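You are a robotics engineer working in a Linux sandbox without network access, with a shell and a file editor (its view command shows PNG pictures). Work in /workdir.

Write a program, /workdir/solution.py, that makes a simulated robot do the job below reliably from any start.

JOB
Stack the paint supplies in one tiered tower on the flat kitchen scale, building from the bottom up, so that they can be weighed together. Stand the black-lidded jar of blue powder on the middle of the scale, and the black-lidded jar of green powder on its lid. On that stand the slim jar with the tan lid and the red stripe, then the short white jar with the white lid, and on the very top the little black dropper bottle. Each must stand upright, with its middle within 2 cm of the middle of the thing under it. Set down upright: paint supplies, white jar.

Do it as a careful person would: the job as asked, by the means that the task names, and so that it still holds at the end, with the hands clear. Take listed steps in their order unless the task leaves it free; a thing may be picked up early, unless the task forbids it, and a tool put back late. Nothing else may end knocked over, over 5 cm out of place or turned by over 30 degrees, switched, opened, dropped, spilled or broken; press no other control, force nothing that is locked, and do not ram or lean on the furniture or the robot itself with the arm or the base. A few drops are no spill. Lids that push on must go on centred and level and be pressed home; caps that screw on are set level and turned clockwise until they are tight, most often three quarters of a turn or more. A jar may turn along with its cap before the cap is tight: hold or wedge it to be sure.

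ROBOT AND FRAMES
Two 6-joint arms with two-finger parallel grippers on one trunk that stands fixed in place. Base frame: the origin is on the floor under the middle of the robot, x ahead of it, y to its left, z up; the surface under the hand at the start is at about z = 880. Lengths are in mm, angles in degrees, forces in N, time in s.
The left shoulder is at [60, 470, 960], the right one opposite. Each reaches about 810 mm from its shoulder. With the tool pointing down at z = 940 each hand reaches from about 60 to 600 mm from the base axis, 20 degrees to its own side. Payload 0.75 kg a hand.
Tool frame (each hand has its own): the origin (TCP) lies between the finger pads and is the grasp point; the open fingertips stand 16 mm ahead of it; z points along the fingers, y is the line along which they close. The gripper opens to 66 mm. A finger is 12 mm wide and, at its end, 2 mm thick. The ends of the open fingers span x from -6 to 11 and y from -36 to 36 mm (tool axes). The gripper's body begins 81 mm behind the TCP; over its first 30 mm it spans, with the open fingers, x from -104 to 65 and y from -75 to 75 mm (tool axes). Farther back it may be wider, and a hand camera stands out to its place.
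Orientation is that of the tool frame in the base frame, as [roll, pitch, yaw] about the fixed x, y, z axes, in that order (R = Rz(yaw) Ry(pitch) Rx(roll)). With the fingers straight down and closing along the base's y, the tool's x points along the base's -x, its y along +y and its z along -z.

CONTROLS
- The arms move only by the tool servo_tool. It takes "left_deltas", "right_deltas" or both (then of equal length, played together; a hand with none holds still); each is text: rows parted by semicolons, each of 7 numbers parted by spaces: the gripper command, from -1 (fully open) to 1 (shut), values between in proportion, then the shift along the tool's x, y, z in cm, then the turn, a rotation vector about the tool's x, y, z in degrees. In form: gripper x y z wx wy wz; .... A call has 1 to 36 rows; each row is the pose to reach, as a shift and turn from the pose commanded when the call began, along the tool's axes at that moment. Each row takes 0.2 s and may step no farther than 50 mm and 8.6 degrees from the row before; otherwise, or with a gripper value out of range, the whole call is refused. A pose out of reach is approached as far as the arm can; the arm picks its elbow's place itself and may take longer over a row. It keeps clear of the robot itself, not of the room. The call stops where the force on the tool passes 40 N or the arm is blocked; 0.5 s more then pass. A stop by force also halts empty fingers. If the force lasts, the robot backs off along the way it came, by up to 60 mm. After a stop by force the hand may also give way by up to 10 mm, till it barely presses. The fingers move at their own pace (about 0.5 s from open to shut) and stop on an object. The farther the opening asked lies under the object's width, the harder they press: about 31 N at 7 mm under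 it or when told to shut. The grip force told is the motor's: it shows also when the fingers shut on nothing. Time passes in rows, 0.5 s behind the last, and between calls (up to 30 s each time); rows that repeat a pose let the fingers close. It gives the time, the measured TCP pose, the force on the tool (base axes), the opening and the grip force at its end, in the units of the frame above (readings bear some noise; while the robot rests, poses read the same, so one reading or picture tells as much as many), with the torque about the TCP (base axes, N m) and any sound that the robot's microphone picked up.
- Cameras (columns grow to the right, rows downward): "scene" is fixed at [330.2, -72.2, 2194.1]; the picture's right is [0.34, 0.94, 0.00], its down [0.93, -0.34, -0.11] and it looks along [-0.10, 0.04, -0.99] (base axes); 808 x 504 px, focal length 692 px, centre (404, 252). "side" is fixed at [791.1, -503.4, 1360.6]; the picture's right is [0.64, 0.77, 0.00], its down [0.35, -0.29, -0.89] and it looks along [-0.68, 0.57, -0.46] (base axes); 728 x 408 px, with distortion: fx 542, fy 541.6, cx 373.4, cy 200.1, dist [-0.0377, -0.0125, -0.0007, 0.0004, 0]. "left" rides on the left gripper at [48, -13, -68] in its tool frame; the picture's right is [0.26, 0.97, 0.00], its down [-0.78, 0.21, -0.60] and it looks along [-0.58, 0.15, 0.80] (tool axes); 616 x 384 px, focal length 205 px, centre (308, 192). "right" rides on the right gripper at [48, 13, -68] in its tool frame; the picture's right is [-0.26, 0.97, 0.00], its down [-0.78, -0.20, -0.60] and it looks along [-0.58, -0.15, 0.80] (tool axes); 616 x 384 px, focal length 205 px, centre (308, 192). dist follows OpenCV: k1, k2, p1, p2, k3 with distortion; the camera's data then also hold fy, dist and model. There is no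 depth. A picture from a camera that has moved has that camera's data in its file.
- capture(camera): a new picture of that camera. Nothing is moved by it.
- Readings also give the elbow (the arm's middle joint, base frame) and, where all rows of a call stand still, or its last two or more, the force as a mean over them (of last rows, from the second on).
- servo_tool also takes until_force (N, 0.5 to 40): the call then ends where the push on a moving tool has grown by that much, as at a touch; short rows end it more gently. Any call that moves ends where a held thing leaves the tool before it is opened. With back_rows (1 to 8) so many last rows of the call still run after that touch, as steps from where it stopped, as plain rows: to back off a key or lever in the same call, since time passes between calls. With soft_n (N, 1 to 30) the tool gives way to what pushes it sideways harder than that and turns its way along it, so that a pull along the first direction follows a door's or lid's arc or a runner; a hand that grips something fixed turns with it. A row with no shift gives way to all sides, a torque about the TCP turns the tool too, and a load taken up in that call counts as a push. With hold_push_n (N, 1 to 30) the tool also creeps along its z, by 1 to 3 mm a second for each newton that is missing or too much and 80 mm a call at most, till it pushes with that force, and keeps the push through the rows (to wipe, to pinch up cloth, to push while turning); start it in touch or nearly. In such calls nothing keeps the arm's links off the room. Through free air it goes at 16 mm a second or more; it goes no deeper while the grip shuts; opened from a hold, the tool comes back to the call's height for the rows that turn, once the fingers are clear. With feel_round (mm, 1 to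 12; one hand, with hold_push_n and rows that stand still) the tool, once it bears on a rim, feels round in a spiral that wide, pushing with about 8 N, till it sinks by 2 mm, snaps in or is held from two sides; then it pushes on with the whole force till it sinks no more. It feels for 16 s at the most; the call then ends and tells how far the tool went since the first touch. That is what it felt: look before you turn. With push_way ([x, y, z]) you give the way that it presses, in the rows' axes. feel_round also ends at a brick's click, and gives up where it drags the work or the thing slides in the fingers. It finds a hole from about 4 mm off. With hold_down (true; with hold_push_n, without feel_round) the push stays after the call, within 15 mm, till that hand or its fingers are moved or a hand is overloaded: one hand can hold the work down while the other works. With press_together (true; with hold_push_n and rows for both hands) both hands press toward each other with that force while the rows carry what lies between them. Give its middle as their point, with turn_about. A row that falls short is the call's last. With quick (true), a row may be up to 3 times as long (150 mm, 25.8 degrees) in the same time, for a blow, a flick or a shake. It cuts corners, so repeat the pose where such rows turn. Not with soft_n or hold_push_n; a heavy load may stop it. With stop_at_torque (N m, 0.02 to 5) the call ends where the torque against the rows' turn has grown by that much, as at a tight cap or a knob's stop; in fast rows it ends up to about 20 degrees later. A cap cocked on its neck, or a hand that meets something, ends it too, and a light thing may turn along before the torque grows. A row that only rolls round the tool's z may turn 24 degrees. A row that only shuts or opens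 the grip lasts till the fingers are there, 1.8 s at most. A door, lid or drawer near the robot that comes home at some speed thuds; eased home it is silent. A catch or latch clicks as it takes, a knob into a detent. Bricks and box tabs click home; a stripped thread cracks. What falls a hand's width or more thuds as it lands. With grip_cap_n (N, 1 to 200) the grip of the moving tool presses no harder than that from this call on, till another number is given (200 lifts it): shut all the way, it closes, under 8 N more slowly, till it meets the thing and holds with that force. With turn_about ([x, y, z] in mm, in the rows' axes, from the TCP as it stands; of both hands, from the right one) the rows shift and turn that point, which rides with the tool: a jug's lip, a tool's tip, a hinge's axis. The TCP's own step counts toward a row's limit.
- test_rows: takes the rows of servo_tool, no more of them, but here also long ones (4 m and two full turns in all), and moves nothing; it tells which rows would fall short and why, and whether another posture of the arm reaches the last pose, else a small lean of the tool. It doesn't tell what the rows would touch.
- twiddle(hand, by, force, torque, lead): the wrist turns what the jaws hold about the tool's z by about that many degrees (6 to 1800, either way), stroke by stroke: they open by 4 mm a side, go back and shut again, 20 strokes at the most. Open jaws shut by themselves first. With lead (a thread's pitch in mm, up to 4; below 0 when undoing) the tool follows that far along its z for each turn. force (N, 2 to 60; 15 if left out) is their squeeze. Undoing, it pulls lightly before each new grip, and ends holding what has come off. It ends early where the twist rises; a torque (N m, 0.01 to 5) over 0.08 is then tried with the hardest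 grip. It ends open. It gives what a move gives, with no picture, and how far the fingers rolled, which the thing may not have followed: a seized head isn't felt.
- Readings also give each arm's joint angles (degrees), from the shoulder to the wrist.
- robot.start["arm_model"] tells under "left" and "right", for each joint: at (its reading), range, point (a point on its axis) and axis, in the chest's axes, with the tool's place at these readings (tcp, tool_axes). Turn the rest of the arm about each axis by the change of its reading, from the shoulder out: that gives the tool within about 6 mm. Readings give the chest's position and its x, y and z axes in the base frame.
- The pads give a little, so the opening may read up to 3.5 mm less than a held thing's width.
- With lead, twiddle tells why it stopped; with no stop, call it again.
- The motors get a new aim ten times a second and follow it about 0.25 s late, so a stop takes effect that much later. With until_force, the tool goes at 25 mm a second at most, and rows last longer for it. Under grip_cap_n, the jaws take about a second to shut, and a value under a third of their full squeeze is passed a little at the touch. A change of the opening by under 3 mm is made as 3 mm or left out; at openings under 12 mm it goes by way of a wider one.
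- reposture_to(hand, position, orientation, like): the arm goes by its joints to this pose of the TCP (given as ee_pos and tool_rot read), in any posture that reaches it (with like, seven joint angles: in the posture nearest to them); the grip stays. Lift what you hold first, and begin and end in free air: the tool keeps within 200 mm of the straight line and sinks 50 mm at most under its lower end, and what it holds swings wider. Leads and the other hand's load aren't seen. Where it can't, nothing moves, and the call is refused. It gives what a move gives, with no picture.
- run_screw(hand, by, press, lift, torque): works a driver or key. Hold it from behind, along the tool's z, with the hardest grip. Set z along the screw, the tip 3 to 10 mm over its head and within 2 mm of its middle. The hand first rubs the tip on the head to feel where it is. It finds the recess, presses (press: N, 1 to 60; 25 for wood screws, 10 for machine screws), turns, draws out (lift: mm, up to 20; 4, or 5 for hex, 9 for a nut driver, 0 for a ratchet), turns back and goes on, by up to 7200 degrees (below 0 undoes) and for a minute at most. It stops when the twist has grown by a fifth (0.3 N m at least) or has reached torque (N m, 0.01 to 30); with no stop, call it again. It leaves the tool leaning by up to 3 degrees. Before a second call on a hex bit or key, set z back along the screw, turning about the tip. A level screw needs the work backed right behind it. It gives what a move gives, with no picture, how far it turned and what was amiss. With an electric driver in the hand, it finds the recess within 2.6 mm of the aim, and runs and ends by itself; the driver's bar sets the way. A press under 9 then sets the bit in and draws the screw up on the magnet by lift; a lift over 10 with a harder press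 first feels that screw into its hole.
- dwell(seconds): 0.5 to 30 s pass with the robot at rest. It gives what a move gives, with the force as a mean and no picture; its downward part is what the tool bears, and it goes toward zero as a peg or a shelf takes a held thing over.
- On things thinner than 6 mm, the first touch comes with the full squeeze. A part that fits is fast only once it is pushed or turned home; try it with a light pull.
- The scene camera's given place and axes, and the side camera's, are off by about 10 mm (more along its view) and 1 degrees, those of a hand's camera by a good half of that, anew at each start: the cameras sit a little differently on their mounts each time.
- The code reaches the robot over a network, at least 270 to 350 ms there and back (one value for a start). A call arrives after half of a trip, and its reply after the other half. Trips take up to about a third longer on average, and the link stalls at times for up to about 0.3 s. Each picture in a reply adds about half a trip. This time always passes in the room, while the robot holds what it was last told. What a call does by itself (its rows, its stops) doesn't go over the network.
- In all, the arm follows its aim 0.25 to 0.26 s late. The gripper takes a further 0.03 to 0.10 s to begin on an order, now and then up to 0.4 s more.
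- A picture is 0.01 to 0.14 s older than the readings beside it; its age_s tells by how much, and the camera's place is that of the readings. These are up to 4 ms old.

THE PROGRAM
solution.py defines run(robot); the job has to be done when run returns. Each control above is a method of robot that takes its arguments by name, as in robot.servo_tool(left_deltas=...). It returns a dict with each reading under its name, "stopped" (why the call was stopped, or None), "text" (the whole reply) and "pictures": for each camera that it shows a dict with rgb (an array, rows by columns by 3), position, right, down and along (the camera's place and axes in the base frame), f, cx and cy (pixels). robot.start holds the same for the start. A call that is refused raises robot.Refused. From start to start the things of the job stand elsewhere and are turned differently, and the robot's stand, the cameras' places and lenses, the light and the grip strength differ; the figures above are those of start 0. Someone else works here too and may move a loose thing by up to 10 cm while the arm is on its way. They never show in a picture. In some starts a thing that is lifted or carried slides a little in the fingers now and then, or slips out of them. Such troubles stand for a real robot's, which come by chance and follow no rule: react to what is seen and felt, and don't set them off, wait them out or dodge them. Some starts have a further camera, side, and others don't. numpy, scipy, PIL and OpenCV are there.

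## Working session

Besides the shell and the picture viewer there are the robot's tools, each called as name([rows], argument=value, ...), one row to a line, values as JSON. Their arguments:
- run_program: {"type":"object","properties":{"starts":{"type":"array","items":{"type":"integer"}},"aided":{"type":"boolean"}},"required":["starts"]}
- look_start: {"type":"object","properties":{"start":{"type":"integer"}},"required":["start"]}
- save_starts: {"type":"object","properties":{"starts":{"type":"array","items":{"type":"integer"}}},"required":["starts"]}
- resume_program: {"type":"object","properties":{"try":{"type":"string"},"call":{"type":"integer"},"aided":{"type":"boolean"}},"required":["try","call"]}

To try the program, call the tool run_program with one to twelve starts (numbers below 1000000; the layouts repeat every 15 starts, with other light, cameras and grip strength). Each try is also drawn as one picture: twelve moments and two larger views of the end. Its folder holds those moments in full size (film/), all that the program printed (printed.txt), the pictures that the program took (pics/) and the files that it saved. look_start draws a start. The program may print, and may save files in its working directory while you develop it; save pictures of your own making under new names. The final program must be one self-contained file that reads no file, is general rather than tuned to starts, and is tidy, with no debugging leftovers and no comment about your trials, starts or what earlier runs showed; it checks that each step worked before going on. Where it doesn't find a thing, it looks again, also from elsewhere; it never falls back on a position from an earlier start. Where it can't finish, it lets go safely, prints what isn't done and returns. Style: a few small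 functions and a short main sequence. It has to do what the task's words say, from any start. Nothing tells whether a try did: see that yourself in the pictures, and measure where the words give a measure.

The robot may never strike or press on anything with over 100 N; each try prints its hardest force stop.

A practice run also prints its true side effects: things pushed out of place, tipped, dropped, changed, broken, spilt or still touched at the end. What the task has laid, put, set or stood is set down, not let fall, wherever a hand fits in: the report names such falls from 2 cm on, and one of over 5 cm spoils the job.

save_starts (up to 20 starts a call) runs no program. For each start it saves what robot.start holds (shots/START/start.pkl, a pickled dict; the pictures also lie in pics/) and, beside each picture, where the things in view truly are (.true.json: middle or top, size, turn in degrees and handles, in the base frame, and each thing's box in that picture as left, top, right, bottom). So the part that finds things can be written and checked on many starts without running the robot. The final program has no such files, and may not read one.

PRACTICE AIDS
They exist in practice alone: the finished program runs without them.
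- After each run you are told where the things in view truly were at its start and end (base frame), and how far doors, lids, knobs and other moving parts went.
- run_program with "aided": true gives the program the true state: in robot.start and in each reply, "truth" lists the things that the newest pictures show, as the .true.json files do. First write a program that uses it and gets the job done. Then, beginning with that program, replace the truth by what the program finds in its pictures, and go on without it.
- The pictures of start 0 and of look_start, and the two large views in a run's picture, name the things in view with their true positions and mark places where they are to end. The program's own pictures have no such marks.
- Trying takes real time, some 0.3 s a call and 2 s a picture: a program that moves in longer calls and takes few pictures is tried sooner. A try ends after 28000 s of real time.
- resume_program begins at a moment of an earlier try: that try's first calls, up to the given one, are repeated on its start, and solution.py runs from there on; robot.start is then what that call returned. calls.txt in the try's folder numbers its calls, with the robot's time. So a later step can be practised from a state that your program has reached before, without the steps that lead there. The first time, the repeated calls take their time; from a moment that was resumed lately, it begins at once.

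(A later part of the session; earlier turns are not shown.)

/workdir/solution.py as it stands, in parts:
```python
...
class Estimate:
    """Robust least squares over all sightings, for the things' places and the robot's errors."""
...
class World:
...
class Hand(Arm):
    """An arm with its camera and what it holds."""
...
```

```bash
cd /workdir && ls -la . dev && cat dev/main.py
```

```text
.:
total 72
drwxr-xr-x  7 agent agent  4096 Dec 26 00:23 .
drwxr-xr-x 22 root  root   4096 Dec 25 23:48 ..
drwxr-xr-x  2 agent agent  4096 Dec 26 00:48 dev
drwxr-xr-x  2 agent agent  4096 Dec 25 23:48 pics
drwxr-xr-x 23 agent agent  4096 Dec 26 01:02 runs
drwxr-xr-x 22 agent agent  4096 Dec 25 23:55 shots
-rw-r--r--  1 agent agent 38429 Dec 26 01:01 solution.py
drwxr-xr-x  3 agent agent  4096 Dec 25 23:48 start0

dev:
total 98632
drwxr-xr-x 2 agent agent     4096 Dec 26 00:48 .
drwxr-xr-x 7 agent agent     4096 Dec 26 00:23 ..
-rw-r--r-- 1 agent agent     4530 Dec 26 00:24 batch.py
-rwxr-xr-x 1 agent agent      307 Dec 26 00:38 build.sh
-rw-r--r-- 1 agent agent      677 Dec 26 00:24 cal_003_start0.pkl
-rw-r--r-- 1 agent agent      677 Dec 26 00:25 cal_003_start5.pkl
-rw-r--r-- 1 agent agent      677 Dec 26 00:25 cal_004_start3.pkl
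-rw-r--r-- 1 agent agent      677 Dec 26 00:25 cal_005_start14.pkl
-rw-r--r-- 1 agent agent     1186 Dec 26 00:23 common.py
-rw-r--r-- 1 agent agent     2478 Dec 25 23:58 explore1.py
-rw-r--r-- 1 agent agent     2500 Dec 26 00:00 explore2.py
-rw-r--r-- 1 agent agent     3654 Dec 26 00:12 explore3.py
-rw-r--r-- 1 agent agent     2993 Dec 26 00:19 explore4.py
-rw-r--r-- 1 agent agent      945 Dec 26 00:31 explore5.py
-rw-r--r-- 1 agent agent     4227 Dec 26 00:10 fingerfit.py
-rw-r--r-- 1 agent agent     1439 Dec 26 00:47 fric.py
-rw-r--r-- 1 agent agent     2412 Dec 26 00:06 kin.py
-rw-r--r-- 1 agent agent      963 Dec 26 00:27 layouts.py
-rw-r--r-- 1 agent agent  2020860 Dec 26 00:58 m1.png
-rw-r--r-- 1 agent agent  3681087 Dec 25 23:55 m2.png
-rw-r--r-- 1 agent agent  3733286 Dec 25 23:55 m3.png
-rw-r--r-- 1 agent agent  2682286 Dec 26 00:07 m4.png
-rw-r--r-- 1 agent agent  2613939 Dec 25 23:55 m5.png
-rw-r--r-- 1 agent agent    33195 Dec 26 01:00 main.py
-rw-r--r-- 1 agent agent      800 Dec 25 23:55 mont.py
-rw-r--r-- 1 agent agent      560 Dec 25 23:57 mounts.py
-rw-r--r-- 1 agent agent     2387 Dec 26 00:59 plantest.py
-rw-r--r-- 1 agent agent     1993 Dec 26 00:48 profile.py
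-rw-r--r-- 1 agent agent     2079 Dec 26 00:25 rect.py
-rw-r--r-- 1 agent agent     1692 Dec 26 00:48 replay.py
-rw-r--r-- 1 agent agent     4074 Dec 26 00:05 sfm.py
-rw-r--r-- 1 agent agent 42117361 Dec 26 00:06 sfm0.pkl
-rw-r--r-- 1 agent agent 42113369 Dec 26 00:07 sfm5.pkl
-rw-r--r-- 1 agent agent     1244 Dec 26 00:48 show.py
-rw-r--r-- 1 agent agent     1347 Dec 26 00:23 t1.py
-rw-r--r-- 1 agent agent     5220 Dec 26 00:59 tail.py
-rw-r--r-- 1 agent agent     2417 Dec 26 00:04 truecam.py
-rw-r--r-- 1 agent agent      699 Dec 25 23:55 truth_table.py
-rw-r--r-- 1 agent agent     8758 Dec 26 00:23 vis.py
-rw-r--r-- 1 agent agent  1835235 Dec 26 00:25 z.png
"""Stack the paint supplies into one tower on the kitchen scale.

Things are found by their outlines. Each sighting also refines how far the arms and the cameras
are off, so that the hands can be steered to true places. Units are mm; poses are 4x4 matrices.
"""
from collections import namedtuple
from itertools import product

import cv2
import numpy as np
from numpy.linalg import inv, norm
from scipy.spatial.transform import Rotation

TABLE = 880.0
UP = np.array([0, 0, 1.0])


class Setback(Exception):
    """A step did not work out."""


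# ---------------------------------------------------------------- poses

def rigid(rotation=np.eye(3), position=(0, 0, 0)):
    pose = np.eye(4)
    pose[:3, :3], pose[:3, 3] = rotation, position
    return pose


def upright(position, azimuth=0):
    return rigid(Rotation.from_rotvec(UP * azimuth).as_matrix(), position)


def shifted(pose, shift):
    return rigid(pose[:3, :3], pose[:3, 3] + shift)


def nudged(pose, step):
    """The pose turned about its own origin by step[:3] (radians) and shifted by step[3:]."""
    return rigid(Rotation.from_rotvec(step[:3]).as_matrix() @ pose[:3, :3], pose[:3, 3] + step[3:])


def difference(pose, origin):
    """The step that takes origin to pose."""
    turn = Rotation.from_matrix(pose[:3, :3] @ origin[:3, :3].T).as_rotvec()
    return np.r_[turn, pose[:3, 3] - origin[:3, 3]]


def carry(pose, points):
    return np.asarray(points, float) @ pose[:3, :3].T + pose[:3, 3]


def spread(degrees, millimetres):
    """Standard deviations of a step."""
    return np.r_[np.radians(degrees) * np.ones(3), millimetres * np.ones(3)]


def linearise(function, values):
    """A pose that depends on some values, and the step it takes per unit of each."""
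    pose = function(values)
    return pose, np.column_stack([difference(function(values + d), pose) for d in np.eye(len(values)) * 1e-5]) / 1e-5


# ---------------------------------------------------------------- the things

CIRCLE = np.array([(np.cos(a), np.sin(a)) for a in (np.arange(48) + 0.5) * np.pi / 24])
Part = namedtuple("Part", "points dark samples")
Shape = namedtuple("Shape", "parts height radius grips half", defaults=((), (0, 0)))


def lathe(profile, dark=False, samples=60, half=(0, 0)):
    """A convex part from (height, radius) pairs; half stretches it into a rounded box."""
    rings = [np.c_[CIRCLE * r + np.sign(CIRCLE) * half, np.full(len(CIRCLE), z)] for z, r in profile]
    return Part(np.vstack(rings), dark, samples)


# Parts are listed from the top down, grips as (height, width) from the best down.
POWDER = Shape([lathe([(71.5, 23.4), (88.7, 23.5), (89.3, 22.8)], dark=True),
                lathe([(30, 28), (54, 28), (60, 26.3), (68, 21.5)], samples=50),
                lathe([(3.5, 25.3), (5, 25.8), (31, 25.8)], samples=50)], 89, 28, [(44, 56), (79, 47)])
PIGMENT = Shape([lathe([(73, 18), (85.6, 18), (86.2, 17.4)]),
                 lathe([(28, 20), (58, 20), (71, 15)], samples=50),
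                 lathe([(3, 17.5), (4.5, 18), (29, 18)], samples=50)], 86, 20, [(46, 40), (78, 36)])
GLITTER = Shape([lathe([(24.5, 17.6), (36.5, 17.6), (37, 17)]),
                 lathe([(0, 18), (2, 19.5), (6, 19.5), (12, 18.4), (22, 15.8)], samples=50)],
                37, 19.5, [(26, 35), (31, 35)])
DROPPER = Shape([lathe([(49, 4), (58.5, 2.8)], True, 12), lathe([(40, 8.8), (49, 8.8)], True, 30),
                 lathe([(34, 6.3), (40, 6.3)], True, 8),
                 lathe([(0, 10.2), (1, 10.9), (30, 10.9), (34.5, 7)], True)], 58, 11, [(26, 22), (31, 22), (43, 19)])
SCALE = Shape([lathe([(15, 20), (18, 20)], samples=160, half=(65, 90))], 18, 20, half=(65, 90))


class Thing:
    def __init__(self, name, shape):
        self.name, self.shape = name, shape
        self.guess = self.slot = self.under = None


def distance(shape, points):
    """How far points, given in the thing's own axes, lie outside it."""
    sideways = norm(np.maximum(abs(points[..., :2]) - shape.half, 0), axis=-1) - shape.radius
    return np.maximum(sideways, abs(points[..., 2] - shape.height / 2) - shape.height / 2)


# ---------------------------------------------------------------- outlines in pictures

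def sample(image, pixels):
    flat = pixels.reshape(-1, pixels.shape[-2], 2).astype(np.float32)
    return cv2.remap(image, flat, None, cv2.INTER_LINEAR).reshape(pixels.shape[:-1] + image.shape[2:])


def edge_maps(rgb):
    """Per pixel: the direction in which it gets brighter, and the doubled direction of any edge."""
    smooth = cv2.GaussianBlur(rgb, (0, 0), 0.9)
    gx, gy = (cv2.Sobel(smooth, cv2.CV_32F, *order) / 8 for order in ((1, 0), (0, 1)))
    energy = (gx * gx + gy * gy).mean(2) + 12
    return np.dstack([gx.mean(2) / np.sqrt(energy), gy.mean(2) / np.sqrt(energy),
                      (gx * gx - gy * gy).mean(2) / energy, 2 * (gx * gy).mean(2) / energy])


def edge_template(normals, dark):
    """What edge_maps holds on an outline with these outward normals."""
    x, y = normals.T
    return np.c_[x * dark, y * dark, (x * x - y * y) * ~dark, 2 * x * y * ~dark].astype(np.float32)


class View:
    """A picture, with a mask of the pixels that the fingers and their load leave free."""

    def __init__(self, picture):
        self.rgb = np.asarray(picture["rgb"], np.float32)
        self.focal, self.centre = picture["f"], np.array([picture["cx"], picture["cy"]]) - 0.5
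        axes = np.column_stack([picture[key] for key in ("right", "down", "along")])
        self.told = rigid(Rotation.from_matrix(axes).as_matrix(), picture["position"])
        self.smooth, self.edges = cv2.GaussianBlur(self.rgb, (0, 0), 0.7), edge_maps(self.rgb)
        self.free = np.pad(np.ones(np.subtract(self.rgb.shape[:2], 6), np.float32), 3)

    def project(self, points):
        return points[..., :2] / np.maximum(points[..., 2:], 5) * self.focal + self.centre

    def motion(self, pose, points, normals):
        """How far each outline point moves along its normal with a step of the pose."""
        slope = np.c_[normals, -(normals * points[:, :2]).sum(1) / points[:, 2]] * self.focal / points[:, 2:]
        return np.c_[np.cross(points - pose[:3, 3], slope), slope]


def cover(mask, pixels):
    hull = cv2.convexHull(np.clip(pixels, -3000, 3000).round().astype(np.int32))
    cv2.fillConvexPoly(mask, hull, 0)
    cv2.polylines(mask, [hull], True, 0, 4)


def cover_thing(view, mask, shape, pose):
    for part in shape.parts:
        cover(mask, view.project(carry(pose, part.points)))


def silhouette(view, shape, pose):
    """Points (camera axes), their normals in the picture and their darkness along a thing's outline."""
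    found, hulls = [], [carry(pose, part.points) for part in shape.parts]
    hulls = [h[cv2.convexHull(view.project(h).astype(np.float32), returnPoints=False)[:, 0]] for h in hulls]
    for index, (hull, part) in enumerate(zip(hulls, shape.parts)):
        loop = np.vstack([hull, hull[:1]])
        sides = np.diff(view.project(loop), axis=0)
        lengths = norm(sides, axis=1) + 1e-9
        places = np.interp((np.arange(part.samples) + 0.5) / part.samples * lengths.sum(),
                           np.r_[0, lengths.cumsum()], np.arange(len(loop)))
        side = places.astype(int)
        points = loop[side] + (places - side)[:, None] * (loop[side + 1] - loop[side])
        normals = sides[side, ::-1] * [1, -1] / lengths[side, None]
        keep = np.ones(part.samples, bool)
        for other, rim in enumerate(hulls):
            if other != index and (index > 0 or shape.parts[other].dark):
                rim = view.project(rim).astype(np.float32)
                keep &= np.array([cv2.pointPolygonTest(rim, tuple(p), True) < -0.7 for p in view.project(points)])
        found.append((points[keep], normals[keep], np.full(keep.sum(), part.dark)))
    return [np.concatenate(column) for column in zip(*found)]


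def coarse_fit(view, free, outline, pose, covariance):
    """Try a grid of poses within the covariance and return the one that lies best on edges."""
    points, normals, dark = outline(pose)
    variances, directions = np.linalg.eigh(covariance)
    root = directions * np.sqrt(np.maximum(variances, 0))
    _, reach, modes = np.linalg.svd(view.motion(pose, points, normals) @ root, full_matrices=False)
    counts = 3.3 * reach / np.sqrt(len(points))
    while np.prod(2 * np.round(counts) + 1) > 30000:
        counts /= 1.15
    grid = np.stack(np.meshgrid(*[np.arange(-n, n + 1) * 3.3 / max(n, 1) for n in np.round(counts)]), -1)
    grid = grid[(grid ** 2).sum(-1) < 14]
    steps = grid @ modes @ root.T
    turns = Rotation.from_rotvec(steps[:, :3]).as_matrix().transpose(0, 2, 1)
    moved = (points - pose[:3, 3]) @ turns + (pose[:3, 3] + steps[:, 3:])[:, None]
    found = sample(view.edges * free[..., None], view.project(moved))
    score = np.einsum("knc,nc->k", found, edge_template(normals, dark)) / len(points)
    return nudged(pose, steps[np.argmax(score - 0.006 * (grid ** 2).sum(1))])


def nearest_edges(view, pixels, normals, dark, reach):
    """For each outline point the distance to the best edge along its normal, and how clear that is."""
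    offsets = np.arange(-reach, reach + 0.01, 0.125)
    line = pixels[:, None] + offsets[:, None] * normals[:, None]
    rise = sample(view.smooth, line + 0.6 * normals[:, None]) - sample(view.smooth, line - 0.6 * normals[:, None])
    strength = np.where(dark[:, None], rise.mean(2), np.sqrt((rise ** 2).mean(2)))
    peak = np.zeros(strength.shape, bool)
    peak[:, 1:-1] = (strength[:, 1:-1] >= strength[:, :-2]) & (strength[:, 1:-1] > strength[:, 2:])
    best = np.argmax(peak * np.sqrt(np.maximum(strength, 0)) * np.exp(-0.5 * (offsets / reach) ** 2), axis=1)
    rows = np.arange(len(pixels))
    clear = (sample(view.edges, line[rows, best]) * edge_template(normals, dark)).sum(1)
    return offsets[best], np.clip(clear, 0, 1) * peak[rows, best]


def fit(view, free, outline, expected, covariance):
    """Fit an outline to the picture: its pose, the information on it, and the share of it on edges."""
    pose = coarse_fit(view, free, outline, expected, covariance)
    for reach in (4, 3, 3, 2, 2, 2):
        points, normals, dark = outline(pose)
        pixels = view.project(points)
        visible = sample(free, pixels) > 0.99
        miss, clear = nearest_edges(view, pixels, normals, dark, reach)
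        weight = visible * clear / (1 + (miss / (0.35 * reach)) ** 2)
        motion = view.motion(pose, points, normals)
        information = 1.5 * motion.T @ (motion * weight[:, None])
        pull = 1.5 * covariance @ motion.T @ (weight * miss) - difference(pose, expected)
        pose = nudged(pose, np.linalg.solve(np.eye(6) + covariance @ information, pull))
    return pose, information, weight.sum() / max(visible.sum(), 0.4 * len(pixels))


FINGER = np.array([(13.8, 15.4, -15), (7.4, 2.2, 16), (7.4, 0.2, 16), (-2.5, 0.2, 16), (-17, 4.2, -25)])


def finger_corners(opening, pose):
    return [carry(pose, (FINGER + [0, opening / 2, 0]) * [1, side, 1]) for side in (-1, 1)]


def finger_outline(view, opening, pose):
    points, normals = [], []
    for side, corners in zip((-1, 1), finger_corners(opening, pose)):
        for a, b, count in ((0, 1, 16), (2, 3, 6), (3, 4, 16)):
            points.append(np.linspace(corners[a], corners[b], count + 2)[1:-1])
            along = side * (view.project(corners[b]) - view.project(corners[a]))
            normals.append(np.tile([-along[1], along[0]] / norm(along), (count, 1)))
    return np.vstack(points), np.vstack(normals), np.ones(76, bool)


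def cover_fingers(view, opening, pose):
    for corners in finger_corners(opening, pose):
        a, b, c, d, e = view.project(corners)
        cover(view.free, np.array([b + (a - b) * 8, b, c, d, d + (e - d) * 8]))


# ---------------------------------------------------------------- what is known

class Estimate:
    """Robust least squares over all sightings, for the things' places and the robot's errors."""

    def __init__(self):
        self.sigma, self.values, self.covariance, self.sightings = np.zeros(0), np.zeros(0), None, []

    def unknowns(self, sigma):
        """Add unknowns with these standard deviations and return their slot."""
< truncated lines 317-435 >
..."""
        joints, weight, damping = start, np.repeat([150, 1], 3), np.diag([1, 1, 1, 100, 1, 1])
        for _ in range(30):
            pose, slope = self.forward(joints)
            slope, miss = weight[:, None] * slope, weight * difference(target, pose)
            step = np.linalg.solve(slope.T @ slope + damping, slope.T @ miss + damping @ (start - joints))
            joints = joints + step / max(1, abs(step).max() / 0.3)
            if abs(step).max() < 1e-3:
                break
        return joints

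    def note(self, reply):
        turn = Rotation.from_euler("xyz", reply[f"{self.side}_tool_rot"], degrees=True).as_matrix()
        self.joints = self.inverse(rigid(turn, reply[f"{self.side}_ee_pos"]),
                                   np.radians(reply[f"{self.side}_joint angles"])[self.JOINTS])
        self.opening = reply[f"{self.side}_opening"]

    def errors(self):
        return self.estimate.values[self.slot]

    def bent(self, errors):
        """The joints' true angles."""
        lever = self.forward(self.joints)[1][5] / 300
        return self.joints + errors[6:12] + lever * np.r_[0, errors[12:14], 0, errors[14], 0]

    def pose(self, errors=None):
        """The tool's true pose."""
        errors = self.errors() if errors is None else errors
        return self.forward(self.bent(errors))[0] @ nudged(np.eye(4), errors[:6])

    def joints_for(self, target, start):
        return self.inverse(target @ inv(nudged(np.eye(4), self.errors()[:6])), start)

    def drive(self, path):
        """Follow a path of joint changes, leading each joint by its friction."""
        path = np.vstack([np.zeros(6), path])
        senses = np.clip(np.diff(path, axis=0) / np.radians(0.04), -1, 1)
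        aims = self.aim + path[1:] + self.FRICTION * (senses - self.sense)
        origin = inv(self.forward(self.aim)[0])
        steps = [difference(origin @ self.forward(aim)[0], np.eye(4)) for aim in aims]
        rows = [np.r_[self.squeeze, step[3:] / 10, np.degrees(step[:3])] for step in steps]
        text = ";".join(" ".join(f"{value:.4f}" for value in row) for row in rows)
        reply = self.robot.servo_tool(**{f"{self.side}_deltas": text})
        self.note(reply)
        self.aim, self.sense = aims[-1], senses[-1]
        if reply["stopped"] or "out of reach" in reply["text"]:
            self.aim, self.sense = self.joints, np.zeros(6)
            raise Setback(f"the {self.side} arm was held up")

    def swing(self, target):
        """Go by the joints through free air, with the wrist as little rolled as can be."""
        start = self.bent(self.errors())
        change = self.joints_for(target, self.joints_for(target, start * [1, 1, 1, 0, 1, 0])) - start
        count = min(int(np.degrees(abs(change).max()) / 3) + 6, 36)
        self.drive(np.outer(np.sin(np.arange(1, count + 1) / count * np.pi / 2) ** 2, change))

    def glide(self, target, pace=15):
        """Go in a straight line, by about pace mm a row."""
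        pose, path = self.pose(), [self.bent(self.errors())]
        step = difference(target, pose)
        count = min(int(max(norm(step[3:]) / pace, np.degrees(norm(step[:3])) / 3)) + 1, 36)
        for share in np.arange(1, count + 1) / count:
            path.append(self.joints_for(nudged(pose, share * step), path[-1]))
        self.drive(np.array(path[1:]) - path[0])

    def reach(self, target, tolerance, pace=15):
        for _ in range(4):
            self.glide(target, pace)
            miss = difference(target, self.pose())
            if norm(miss[3:]) < tolerance and np.degrees(norm(miss[:3])) < 1.5 * tolerance:
                return
        if norm(miss[3:]) > tolerance + 4:
            raise Setback(f"the {self.side} hand did not get to its place")

    def grip(self, squeeze):
        self.squeeze = squeeze
        self.drive(np.zeros((3, 6)))

    def bearing(self, point):
        return np.arctan2(point[1] - self.shoulder[1], point[0] - self.shoulder[0])

    def rest(self, turn=0):
        """A pose over the arm's own base, from which its camera overlooks the table."""
        azimuth = np.radians(turn - 48 * np.sign(self.shoulder[1]))
        return upright(self.shoulder, azimuth) @ rigid(position=(175, 0, 0)) @ grasp(150, 54)

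    def reset(self):
        """Go to rest by an absolute command, after which the commanded angles are known exactly."""
        pose, before = self.rest(), self.joints
        self.note(self.robot.reposture_to(
            hand=self.side, position=pose[:3, 3].tolist(), like=[*np.degrees(before[:2]), 0, 120, 0, 70, 0],
            orientation=Rotation.from_matrix(pose[:3, :3]).as_euler("xyz", degrees=True).tolist()))
        self.aim = self.inverse(pose, self.joints)
        self.sense = np.clip(np.degrees(self.joints - before), -1, 1)


class Hand(Arm):
    """An arm with its camera and what it holds."""

    def __init__(self, robot, side, estimate):
        super().__init__(robot, side, estimate)
        self.load = self.held = None
        view = View(robot.start["pictures"][side])
        self.told_mount = inv(view.told) @ self.forward(self.joints)[0]
        self.mount = fit(view, view.free, lambda pose: finger_outline(view, self.opening, pose), self.told_mount,
                         np.diag(spread(0.35, 6) ** 2))[0]

    def capture(self):
        view = View(self.robot.capture(camera=self.side)["pictures"][self.side])
        self.joints = self.inverse(view.told @ self.told_mount, self.joints)
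        view.slot, view.range, view.place = self.slot, 650, lambda errors: self.pose(errors) @ inv(self.mount)
        cover_fingers(view, self.opening, self.mount)
        if self.load:
            self.check_hold(view)
            cover_thing(view, view.free, self.load.shape, self.mount @ self.held)
        return view

    def check_hold(self, view):
        """Make sure that the load is still between the fingers, and follow it if it slides."""
        shape = self.load.shape
        if self.opening < shape.radius:
            name, self.load = self.load.name, None
            raise Setback(f"the {name} is not in the hand")
        expected, slope = linearise(lambda v: self.mount @ nudged(np.eye(4), v) @ self.held, np.zeros(6))
        covariance = slope @ np.diag(spread([1, 4, 1], np.array([4, 0.7, 4])) ** 2) @ slope.T
        pose, _, support = fit(view, view.free, lambda p: silhouette(view, shape, p), expected, covariance)
        if support > 0.3:
            self.held = inv(self.mount) @ pose

    def foot(self):
        return (self.pose() @ self.held)[:3, 3]


# ---------------------------------------------------------------- planning

def block(x, y, z):
    """Points that fill a box."""
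    return np.array(list(product(*(np.linspace(a, b, int(abs(b - a) / 14) + 2) for a, b in (x, y, z)))))


def gripper(side):
    """Points on the open gripper, its camera and the wrist, in the tool's axes."""
    finger = np.vstack([block((-3, 8), (33, 36), (4, 16)), block((-13, 13), (34, 46), (-16, -6)),
                        block((-22, 22), (38, 60), (-70, -30))])
    half = np.vstack([finger, block((-25, 25), (0, 75), (-111, -81)), block((-30, 30), (0, 35), (-230, -125)),
                      block((-104, -35), (0, 25), (-115, -70))])
    camera = block((30, 66), (-10, 36), (-108, -68)) * [1, -1 if side == "left" else 1, 1]
    return np.vstack([half, half * [1, -1, 1], camera])


GRIPPER = {side: gripper(side) for side in ("left", "right")}
Plan = namedtuple("Plan", "hand thing width held azimuth")


def grasp(height, tilt):
    """The tool at this height on an upright axis, pointing ahead and tilt degrees down."""
    return rigid(Rotation.from_euler("y", 90 + tilt, degrees=True).as_matrix(), UP * height)


def holding(held, foot, azimuth, back=0, up=0):
    """The tool's pose that stands a thing, held like this, on a spot or back from it and above it."""
    return upright(foot, azimuth) @ rigid(position=(-back, 0, up)) @ inv(held)


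def beside(hand, held, foot, origin):
    """Where a held thing leaves the view of the spot free, on the side that it comes from."""
    azimuth = hand.bearing(foot)
    turn = np.copysign(125 / norm(foot - hand.shoulder), hand.bearing(origin) - azimuth)
    swivel = upright(hand.shoulder, turn) @ rigid(position=-hand.shoulder)
    return swivel @ holding(held, foot, azimuth, 80, 35 + max(0, TABLE + 90 - foot[2]))


def posture(hand, pose):
    """How far the arm is stretched at this pose, and its wrist and elbow."""
    wrist = pose[:3, 3] - 200 * pose[:3, 2]
    stretch = norm(wrist - hand.shoulder)
    along = (wrist - hand.shoulder) / stretch
    across = UP - along * along[2]
    return stretch, wrist, (wrist + hand.shoulder) / 2 + across / norm(across) * np.sqrt(max(303 ** 2 - stretch ** 2 / 4, 0))


def crowding(world, hand, poses, spared):
    """A cost for coming near the table or any thing but the spared one; infinite for touching it."""
    poses = [nudged(a, t * difference(b, a)) for a, b in zip(poses, poses[1:]) for t in (0, 0.3, 0.6)] + poses[-1:]
    points = np.vstack([carry(pose, GRIPPER[hand.side]) for pose in poses])
    forearm = np.vstack([np.linspace(*posture(hand, pose)[1:], 12) for pose in poses])
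    gaps = [points[:, 2].min() - TABLE]
    for thing in world.known():
        if thing is not spared:
            inward = inv(world.pose(thing))
            gaps.append(min(distance(thing.shape, carry(inward, points)).min(),
                            distance(thing.shape, carry(inward, forearm)).min() - 35))
    return sum(np.inf if gap < 3 else (12 / gap) ** 2 for gap in gaps)


def strain(hand, poses):
    """A cost for an arm that is nearly stretched out; infinite out of reach or too near the shoulder."""
    cost = 0
    for pose in poses:
        stretch, wrist, _ = posture(hand, pose)
        if not 130 < stretch < 597 or (wrist - hand.shoulder)[:2] @ (pose[:3, 3] - hand.shoulder)[:2] < 6000:
            return np.inf
        cost = max(cost, (max(stretch - 560, 0) / 20) ** 2)
    return cost


def choose(world, hands, thing, spot):
    """The hand and the grasp that get the thing from its place to the spot with most room to spare."""
    foot, options = world.pose(thing)[:3, 3], []
    for hand, (rank, (height, width)), tilt, turn in product(hands, enumerate(thing.shape.grips), range(15, 65, 5),
                                                             range(-60, 61, 10)):
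        plan = Plan(hand, thing, width, inv(grasp(height, tilt)), hand.bearing(foot) + np.radians(turn))
        taking = [holding(plan.held, foot, plan.azimuth, 0.4 * up, up) for up in (130, 50, 0)]
        giving = [holding(plan.held, spot, hand.bearing(spot), back, up) for back, up in ((0, 25), (0, 0), (80, 25))]
        cost = 1.5 * rank + abs(turn) / 20 + ((tilt - 48) / 20) ** 2 + norm(foot - hand.shoulder) / 80
        cost += strain(hand, taking[1:] + giving)
        route = [hand.rest(), *taking, taking[0], beside(hand, plan.held, spot, foot), *giving]
        options.append((cost, plan, route))
    best, least = None, np.inf
    for cost, plan, route in sorted(options, key=lambda option: option[0]):
        if cost < least and strain(plan.hand, route[1:]) < np.inf:
            cost += crowding(world, plan.hand, route, thing)
            if cost < least:
                best, least = plan, cost
    if best is None:
        raise Setback(f"no hand can get the {thing.name} to its place")
    return best


# ---------------------------------------------------------------- finding things

def find(world, view, thing):
    raise NotImplementedError


def survey(world, overhead, hands):
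    """Make sure of where every thing stands."""
    view = overhead.capture()
    for thing in world.known():
        if world.sight(view, thing) is False and not thing.under:
            world.forget(thing)
    for thing in world.things:
        if thing.guess is None:
            find(world, view, thing)
    for hand in hands:
        world.look(hand)


# ---------------------------------------------------------------- the steps

def pick(world, plan):
    """Close in on the thing, looking at it on the way, take it and lift it. Returns where it stood."""
    hand, thing = plan.hand, plan.thing

    def over(up):
        return holding(plan.held, world.pose(thing)[:3, 3], plan.azimuth, 0.4 * up, up)

    hand.swing(over(130))
    for up, tolerance in ((75, 5), (40, 2.5), (18, 1.5), (0, 1.5)):
        if world.look(hand)[thing] is False:
            world.forget(thing)
            raise Setback(f"the {thing.name} is not where it was")
        hand.reach(over(up), tolerance, pace=5 + up / 7)
    foot, high = world.pose(thing)[:3, 3], over(130)
    hand.grip(1)
    hand.load, hand.held = thing, inv(hand.pose()) @ upright(foot, plan.azimuth)
    hand.held[1, 3] = 0
    world.forget(thing)
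    for pose in (shifted(hand.pose(), 30 * UP), high):
        hand.glide(pose, pace=10)
        hand.capture()
    return foot


def set_down(hand, spot):
    """Lower the load onto the spot until it sinks no more, let go and draw back. Returns its pose."""
    for up, tolerance in ((22, 4), (5, 1.5)):
        hand.reach(holding(hand.held, spot, hand.bearing(spot), up=up), tolerance, pace=4 + up / 2)
        hand.capture()
    stalls = 0
    for _ in range(8):
        height = hand.foot()[2]
        hand.glide(shifted(hand.pose(), -2.5 * UP), pace=1.3)
        stalls += height - hand.foot()[2] < 1
        if stalls and hand.foot()[2] < spot[2] + 1.5 * stalls:
            break
    hand.capture()
    place = hand.foot()
    hand.grip(-1)
    hand.load = None
    hand.glide(holding(hand.held, place, hand.bearing(spot), 80, 25), pace=8)
    return upright((*place[:2], spot[2]))


def stack(world, hands, thing, under):
    plan = choose(world, hands, thing, world.top(under))
    hand = plan.hand
    origin = pick(world, plan)
    hand.swing(beside(hand, hand.held, world.top(under), origin))
    world.look(hand)
    world.put(thing, set_down(hand, world.top(under)), 2, under)
    if world.look(hand)[thing] is False:
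        raise Setback(f"the {thing.name} does not stand where it was set")
    hand.swing(hand.rest())


def run(robot):
    world = World()
    overhead = Overhead(robot, world.estimate)
    hands = [Hand(robot, side, world.estimate) for side in ("left", "right")]
    for hand in hands:
        hand.reset()
    for thing, under in zip(world.supplies, [world.scale] + world.supplies):
        for _ in range(4):
            survey(world, overhead, hands)
            try:
                stack(world, hands, thing, under)
                break
            except Setback as setback:
                print(setback)
                for hand in hands:
                    if norm(hand.pose()[:3, 3] - hand.rest()[:3, 3]) > 40:
                        hand.grip(-1)
                        hand.load = None
                        hand.glide(shifted(hand.pose(), -100 * hand.pose()[:3, 2] + 50 * UP))
                        hand.swing(hand.rest())
```

```bash
cd /workdir && cat dev/tail.py && cat dev/build.sh
```

```text
# ================================================================ development wrapper
import pickle as _pickle, sys as _sys, traceback as _tb
_LOG = []; _TRUTH = {}; _TXT = []
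_NAMES = {"kitchen scale": "kitchen scale", "blue powder jar": "powder paint jar", "green powder jar": "powder paint jar",
          "slim jar": "pigment jar", "white jar": "glitter jar", "dropper bottle": "scent dropper"}
np.set_printoptions(precision=1, suppress=True, linewidth=200)


def _IDX():
    return _LOG[-1][2].get("_i", len(_LOG) - 1) if isinstance(_LOG[-1][2], dict) else len(_LOG) - 1


def _say(*a):
    _TXT.append(f"[{_IDX()}] " + " ".join(str(x) for x in a))


class _Rec:
    def __init__(s, robot):
        s.robot, s.start, s.Refused = robot, robot.start, robot.Refused
        _LOG.append(("start", {}, dict(robot.start)))

    def __getattr__(s, name):
        def call(**kw):
            try:
                r = getattr(s.robot, name)(**kw)
            except s.Refused as e:
                _LOG.append((name, kw, str(e))); _say("REFUSED", name, e); raise
            r = dict(r)
            if r.get("pictures"):
                r["pictures"] = {k: dict(v, rgb=np.asarray(v["rgb"], np.uint8)) for k, v in r["pictures"].items()}
            _LOG.append((name, kw, r))
            if r.get("truth") and r.get("pictures"):
                _TRUTH["now"] = r["truth"]
            if r.get("stopped"):
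                _say("stopped", r["stopped"][:70])
            return r
        return call


def _true(thing, near):
    c = [t for t in _TRUTH.get("now", []) if t["name"] == _NAMES[thing.name]]
    if not c:
        return None
    if near is None:
        t = max(c, key=lambda t: t["centre"][1] * (1 if "blue" in thing.name else -1) - 100 * (t["foot_top_z"][0] - 880))
    else:
        t = min(c, key=lambda t: norm(np.r_[t["centre"][:2], t["foot_top_z"][0]] - near))
    return t


def _err(thing, p):
    t = _true(thing, p)
    return "" if t is None else f"err {p - np.r_[t['centre'][:2], t['foot_top_z'][0]]} tilt {t['tilt']}"


if AIDED:
    def find(world, view, thing):
        t = _true(thing, None)
        if t:
            world.put(thing, upright(np.r_[t["centre"][:2], TABLE], np.radians(t["yaw"])), 10)
            world.sight(view, thing)

_fit, _sight, _add, _hold, _choose, _glide, _grip, _run = fit, _swing = Hand.swing


def _swing2(self, target):
    _swing(self, target); m = difference(target, self.pose()); _say("  swing left", m[3:], np.degrees(m[:3]), "q", np.degrees(self.joints))


Hand.swing = _swing2
World.sight, Estimate.add, Hand.check_hold, choose, Hand.glide, Hand.grip, run
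_LAST = {}; _OUT = {}


def fit(view, *a):
    r = _fit(view, *a); _LAST.update(support=r[2], pose=r[0], expected=a[2])
    px = view.project(a[1](r[0])[0]); _OUT.setdefault(_IDX(), []).append((px, sample(a[0], px) > .99, r[2])); return r


def _add2(self, *a):
    r = _add(self, *a); _LAST["misfit"] = r; return r


def _sight2(self, view, thing):
    _LAST.clear(); r = _sight(self, view, thing)
    if r is not None:
        _say(f"  sight {_LOG[-1][1].get('camera')} {thing.name[:7]} {bool(r)} s={_LAST['support']:.2f} chi={_LAST.get('misfit', -1):.1f} d={norm(_LAST['pose'][:3, 3]):.0f}",
             "miss", difference(_LAST['pose'], _LAST['expected'])[3:], _err(thing, self.pose(thing)[:3, 3]))
    return r


def _hold2(self, view):
    _LAST.clear(); thing = self.load
    try:
        _hold(self, view)
    finally:
        p = self.pose() @ self.held
        _say(f"  hold {thing.name[:7]} open={self.opening} s={_LAST.get('support', -1):.2f} foot", p[:3, 3], "in", self.held[:3, 3], "lean", np.degrees(p[:2, 2]), _err(thing, p[:3, 3]))


def choose(world, hands, thing, spot):
    p = _choose(world, hands, thing, spot); g = inv(p.held)
    _say("PLAN", thing.name, p.hand.side, "height %.0f tilt %.0f turn %.0f" % (g[2, 3], -np.degrees(np.arcsin(g[2, 2])), np.degrees(p.azimuth - p.hand.bearing(world.pose(thing)[:3, 3]))), "spot", spot)
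    return p


def _glide2(self, target, *a, **k):
    before = difference(target, self.pose()); r = _glide(self, target, *a, **k); m = difference(target, self.pose())
    R = upright((0, 0, 0), np.arctan2(-target[0, 1], target[1, 1]))[:3, :3]
    _say("  glide", before[3:] @ R, "left", m[3:] @ R, np.degrees(m[:3]) @ R, "q", np.degrees(self.joints)[3:], "F", _LOG[-1][2][self.side + "_wrist_force"])
    return r


def _grip2(self, squeeze):
    _grip(self, squeeze); _say("  grip", squeeze, self.opening)


_swing = Hand.swing


def _swing2(self, target):
    _swing(self, target); m = difference(target, self.pose()); _say("  swing left", m[3:], np.degrees(m[:3]), "q", np.degrees(self.joints))


Hand.swing = _swing2
World.sight, Estimate.add, Hand.check_hold, Hand.glide, Hand.grip = _sight2, _add2, _hold2, _glide2, _grip2
_print = print


def print(*a):
    _say("PRINT", *a); _print(*a)


def run(robot, save=True):
    rec = _Rec(robot)
    try:
        _run(rec)
        rec.capture(camera="scene")
    except Exception:
        _say(_tb.format_exc()); _print(_tb.format_exc()[-600:])
    if save:
        _pickle.dump(_LOG, open("log.pkl", "wb")); _pickle.dump(_OUT, open("out.pkl", "wb")); open("trace.txt", "w").write("\n".join(_TXT))
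#!/bin/bash
cd /workdir
case $1 in
 final) cp dev/main.py solution.py;;
 aided) (cat dev/main.py; echo; echo "AIDED = True"; cat dev/tail.py) > solution.py;;
 *) (cat dev/main.py; echo; echo "AIDED = False"; cat dev/tail.py) > solution.py;;
esac
python -c "import ast;ast.parse(open('solution.py').read())"
```

```bash
cd /workdir && sed -n 225,350p dev/main.py
```

```text
        pose = nudged(pose, np.linalg.solve(np.eye(6) + covariance @ information, pull))
    return pose, information, weight.sum() / max(visible.sum(), 0.4 * len(pixels))


FINGER = np.array([(13.8, 15.4, -15), (7.4, 2.2, 16), (7.4, 0.2, 16), (-2.5, 0.2, 16), (-17, 4.2, -25)])


def finger_corners(opening, pose):
    return [carry(pose, (FINGER + [0, opening / 2, 0]) * [1, side, 1]) for side in (-1, 1)]


def finger_outline(view, opening, pose):
    points, normals = [], []
    for side, corners in zip((-1, 1), finger_corners(opening, pose)):
        for a, b, count in ((0, 1, 16), (2, 3, 6), (3, 4, 16)):
            points.append(np.linspace(corners[a], corners[b], count + 2)[1:-1])
            along = side * (view.project(corners[b]) - view.project(corners[a]))
            normals.append(np.tile([-along[1], along[0]] / norm(along), (count, 1)))
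    return np.vstack(points), np.vstack(normals), np.ones(76, bool)


def cover_fingers(view, opening, pose):
    for corners in finger_corners(opening, pose):
        a, b, c, d, e = view.project(corners)
        cover(view.free, np.array([b + (a - b) * 8, b, c, d, d + (e - d) * 8]))


# ---------------------------------------------------------------- what is known

class Estimate:
    """Robust least squares over all sightings, for the things' places and the robot's errors."""

    def __init__(self):
        self.sigma, self.values, self.covariance, self.sightings = np.zeros(0), np.zeros(0), None, []

    def unknowns(self, sigma):
        """Add unknowns with these standard deviations and return their slot."""
        self.sigma, self.values = np.r_[self.sigma, sigma], np.r_[self.values, np.zeros(len(sigma))]
        self.solve()
        return np.arange(len(self.sigma) - len(sigma), len(self.sigma))

    def add(self, slot, slope, information, miss):
        """Take in a sighting and tell how badly it disagrees with the others."""
        information = information @ inv(np.eye(6) + np.diag(spread(0.6, 0.6) ** 2) @ information)
        self.sightings.append((slot, slope, information, miss + slope @ self.values[slot]))
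        return self.solve()

    def solve(self):
        misfit = 0
        for tolerance in (200, 20, 6, 6):
            normal, pull = np.diag(1 / self.sigma ** 2), np.zeros(len(self.sigma))
            for slot, slope, information, seen in self.sightings:
                miss = seen - slope @ self.values[slot]
                misfit = miss @ information @ miss
                weighted = slope.T @ information / (1 + misfit / tolerance)
                normal[np.ix_(slot, slot)] += weighted @ slope
                pull[slot] += weighted @ seen
            self.covariance = inv(normal)
            self.values = self.covariance @ pull
        return misfit


class World:
    def __init__(self):
        self.estimate = Estimate()
        self.scale = Thing("kitchen scale", SCALE)
        self.supplies = [Thing("blue powder jar", POWDER), Thing("green powder jar", POWDER),
                         Thing("slim jar", PIGMENT), Thing("white jar", GLITTER), Thing("dropper bottle", DROPPER)]
        self.things = self.supplies + [self.scale]

    def known(self):
        return [thing for thing in self.things if thing.guess is not None]

    def put(self, thing, pose, doubt, under=None):
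        thing.guess, thing.under = pose, under
        thing.slot = self.estimate.unknowns(spread([0.2, 0.2, 3], np.array([doubt, doubt, 0.3])))

    def forget(self, thing):
        thing.guess = thing.under = None

    def pose(self, thing):
        return nudged(thing.guess, self.estimate.values[thing.slot])

    def top(self, thing):
        return self.pose(thing)[:3, 3] + UP * thing.shape.height

    def unhidden(self, view, thing):
        """The view's free pixels without those on things in front of this one."""
        free, camera = view.free.copy(), view.place(self.estimate.values[view.slot])
        away = norm(self.top(thing) - camera[:3, 3]) + 1000 * (thing is self.scale)
        for other in self.known():
            if other not in (thing, self.scale) and norm(self.top(other) - camera[:3, 3]) < away:
                cover_thing(view, free, other.shape, inv(camera) @ self.pose(other))
        return free

    def sight(self, view, thing):
        """True if the view shows the thing where it is expected, False if not, None if it cannot tell."""
        slot = np.r_[view.slot, thing.slot]
        expected, slope = linearise(lambda v: inv(view.place(v[:-6])) @ nudged(thing.guess, v[-6:]),
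                                    self.estimate.values[slot])
        if carry(expected, thing.shape.parts[-1].points)[:, 2].min() < 25 or norm(expected[:3, 3]) > view.range:
            return None
        free = self.unhidden(view, thing)
        if sample(free, view.project(silhouette(view, thing.shape, expected)[0])).mean() < 0.45:
            return None
        covariance = 2 * slope @ self.estimate.covariance[np.ix_(slot, slot)] @ slope.T + np.diag(spread(0.5, 1.5) ** 2)
        pose, information, support = fit(view, free, lambda p: silhouette(view, thing.shape, p), expected, covariance)
        return support > 0.4 and self.estimate.add(slot, slope, information, difference(pose, expected)) < 25

    def look(self, camera):
        view = camera.capture()
        return {thing: self.sight(view, thing) for thing in self.known()}


# ---------------------------------------------------------------- the robot

class Overhead:
    def __init__(self, robot, estimate):
        self.robot, self.slot = robot, estimate.unknowns(spread(0.8, 12))

    def capture(self):
        view = View(self.robot.capture(camera="scene")["pictures"]["scene"])
        view.slot, view.range, view.place = self.slot, np.inf, lambda errors: nudged(view.told, errors)
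        return view
```

```bash
cd /workdir && python - <<'E'
s=open('dev/tail.py').read()
a=s.index("_fit, _sight, _add, _hold, _choose, _glide, _grip, _run = fit, _swing")
b=s.index("_LAST = {}; _OUT = {}")
s=s[:a]+"_fit, _sight, _add, _hold, _choose, _glide, _grip, _run = fit, World.sight, Estimate.add, Hand.check_hold, choose, Hand.glide, Hand.grip, run\n"+s[b:]
open('dev/tail.py','w').write(s)
s=open('dev/build.sh').read()
s=s.replace("""python -c "import ast;ast.parse(open('solution.py').read())\"""","""python -c "import solution; solution.run" && rm -rf __pycache__""")
open('dev/build.sh','w').write(s)
E
cat dev/build.sh; dev/build.sh aided && echo ok
```

```text
#!/bin/bash
cd /workdir
case $1 in
 final) cp dev/main.py solution.py;;
 aided) (cat dev/main.py; echo; echo "AIDED = True"; cat dev/tail.py) > solution.py;;
 *) (cat dev/main.py; echo; echo "AIDED = False"; cat dev/tail.py) > solution.py;;
esac
python -c "import solution; solution.run" && rm -rf __pycache__
ok
```

```bash
cd /workdir && sed -n 350,385p dev/main.py
```

```text
class Arm:
    """Steers one arm by its joints, making up for their offsets, sag and friction."""
    JOINTS = [0, 1, 3, 4, 5, 6]
    FRICTION = np.radians([0.1, 0.6, 0.5, 0.15, 0.3, 0.15])

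    def __init__(self, robot, side, estimate):
        self.robot, self.side, self.estimate, self.squeeze = robot, side, estimate, -1
        model, chest = robot.start["arm_model"][side], np.array(robot.start["chest position"])
        self.zero, self.axes = np.radians(model["at"])[self.JOINTS], np.array(model["axis"])[self.JOINTS]
        self.pivots = np.array(model["point"])[self.JOINTS] + chest
        self.home = rigid(Rotation.from_matrix(np.transpose(model["tool_axes"])).as_matrix(), model["tcp"] + chest)
        self.shoulder = self.pivots[1]
        # The unknowns are the tool's offset, each joint's offset, and how far three joints sag.
        self.slot = estimate.unknowns(np.r_[spread(0.5, 2), np.radians([0.7, 1, 1.2, 2.5, 2, 2.5, 0.7, 0.7, 0.7])])
        self.note(robot.start)
        self.aim, self.sense = self.joints, np.zeros(6)

    def forward(self, joints):
        """The tool's pose at these joint angles, and its step per radian of each."""
        pose, axes, pivots = np.eye(4), [], []
        turns = Rotation.from_rotvec(self.axes * (joints - self.zero)[:, None]).as_matrix()
        for axis, pivot, turn in zip(self.axes, self.pivots, turns):
            axes.append(pose[:3, :3] @ axis)
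            pivots.append(carry(pose, pivot))
            pose = pose @ rigid(turn, pivot - turn @ pivot)
        pose = pose @ self.home
        return pose, np.c_[axes, np.cross(axes, pose[:3, 3] - pivots)].T

    def inverse(self, target, start):
        """Joint angles for a pose; a nearly straight wrist is not rolled far for little gain."""
        joints, weight, damping = start, np.repeat([150, 1], 3), np.diag([1, 1, 1, 100, 1, 1])
        for _ in range(30):
            pose, slope = self.forward(joints)
            slope, miss = weight[:, None] * slope, weight * difference(target, pose)
            step = np.linalg.solve(slope.T @ slope + damping, slope.T @ miss + damping @ (start - joints))
```

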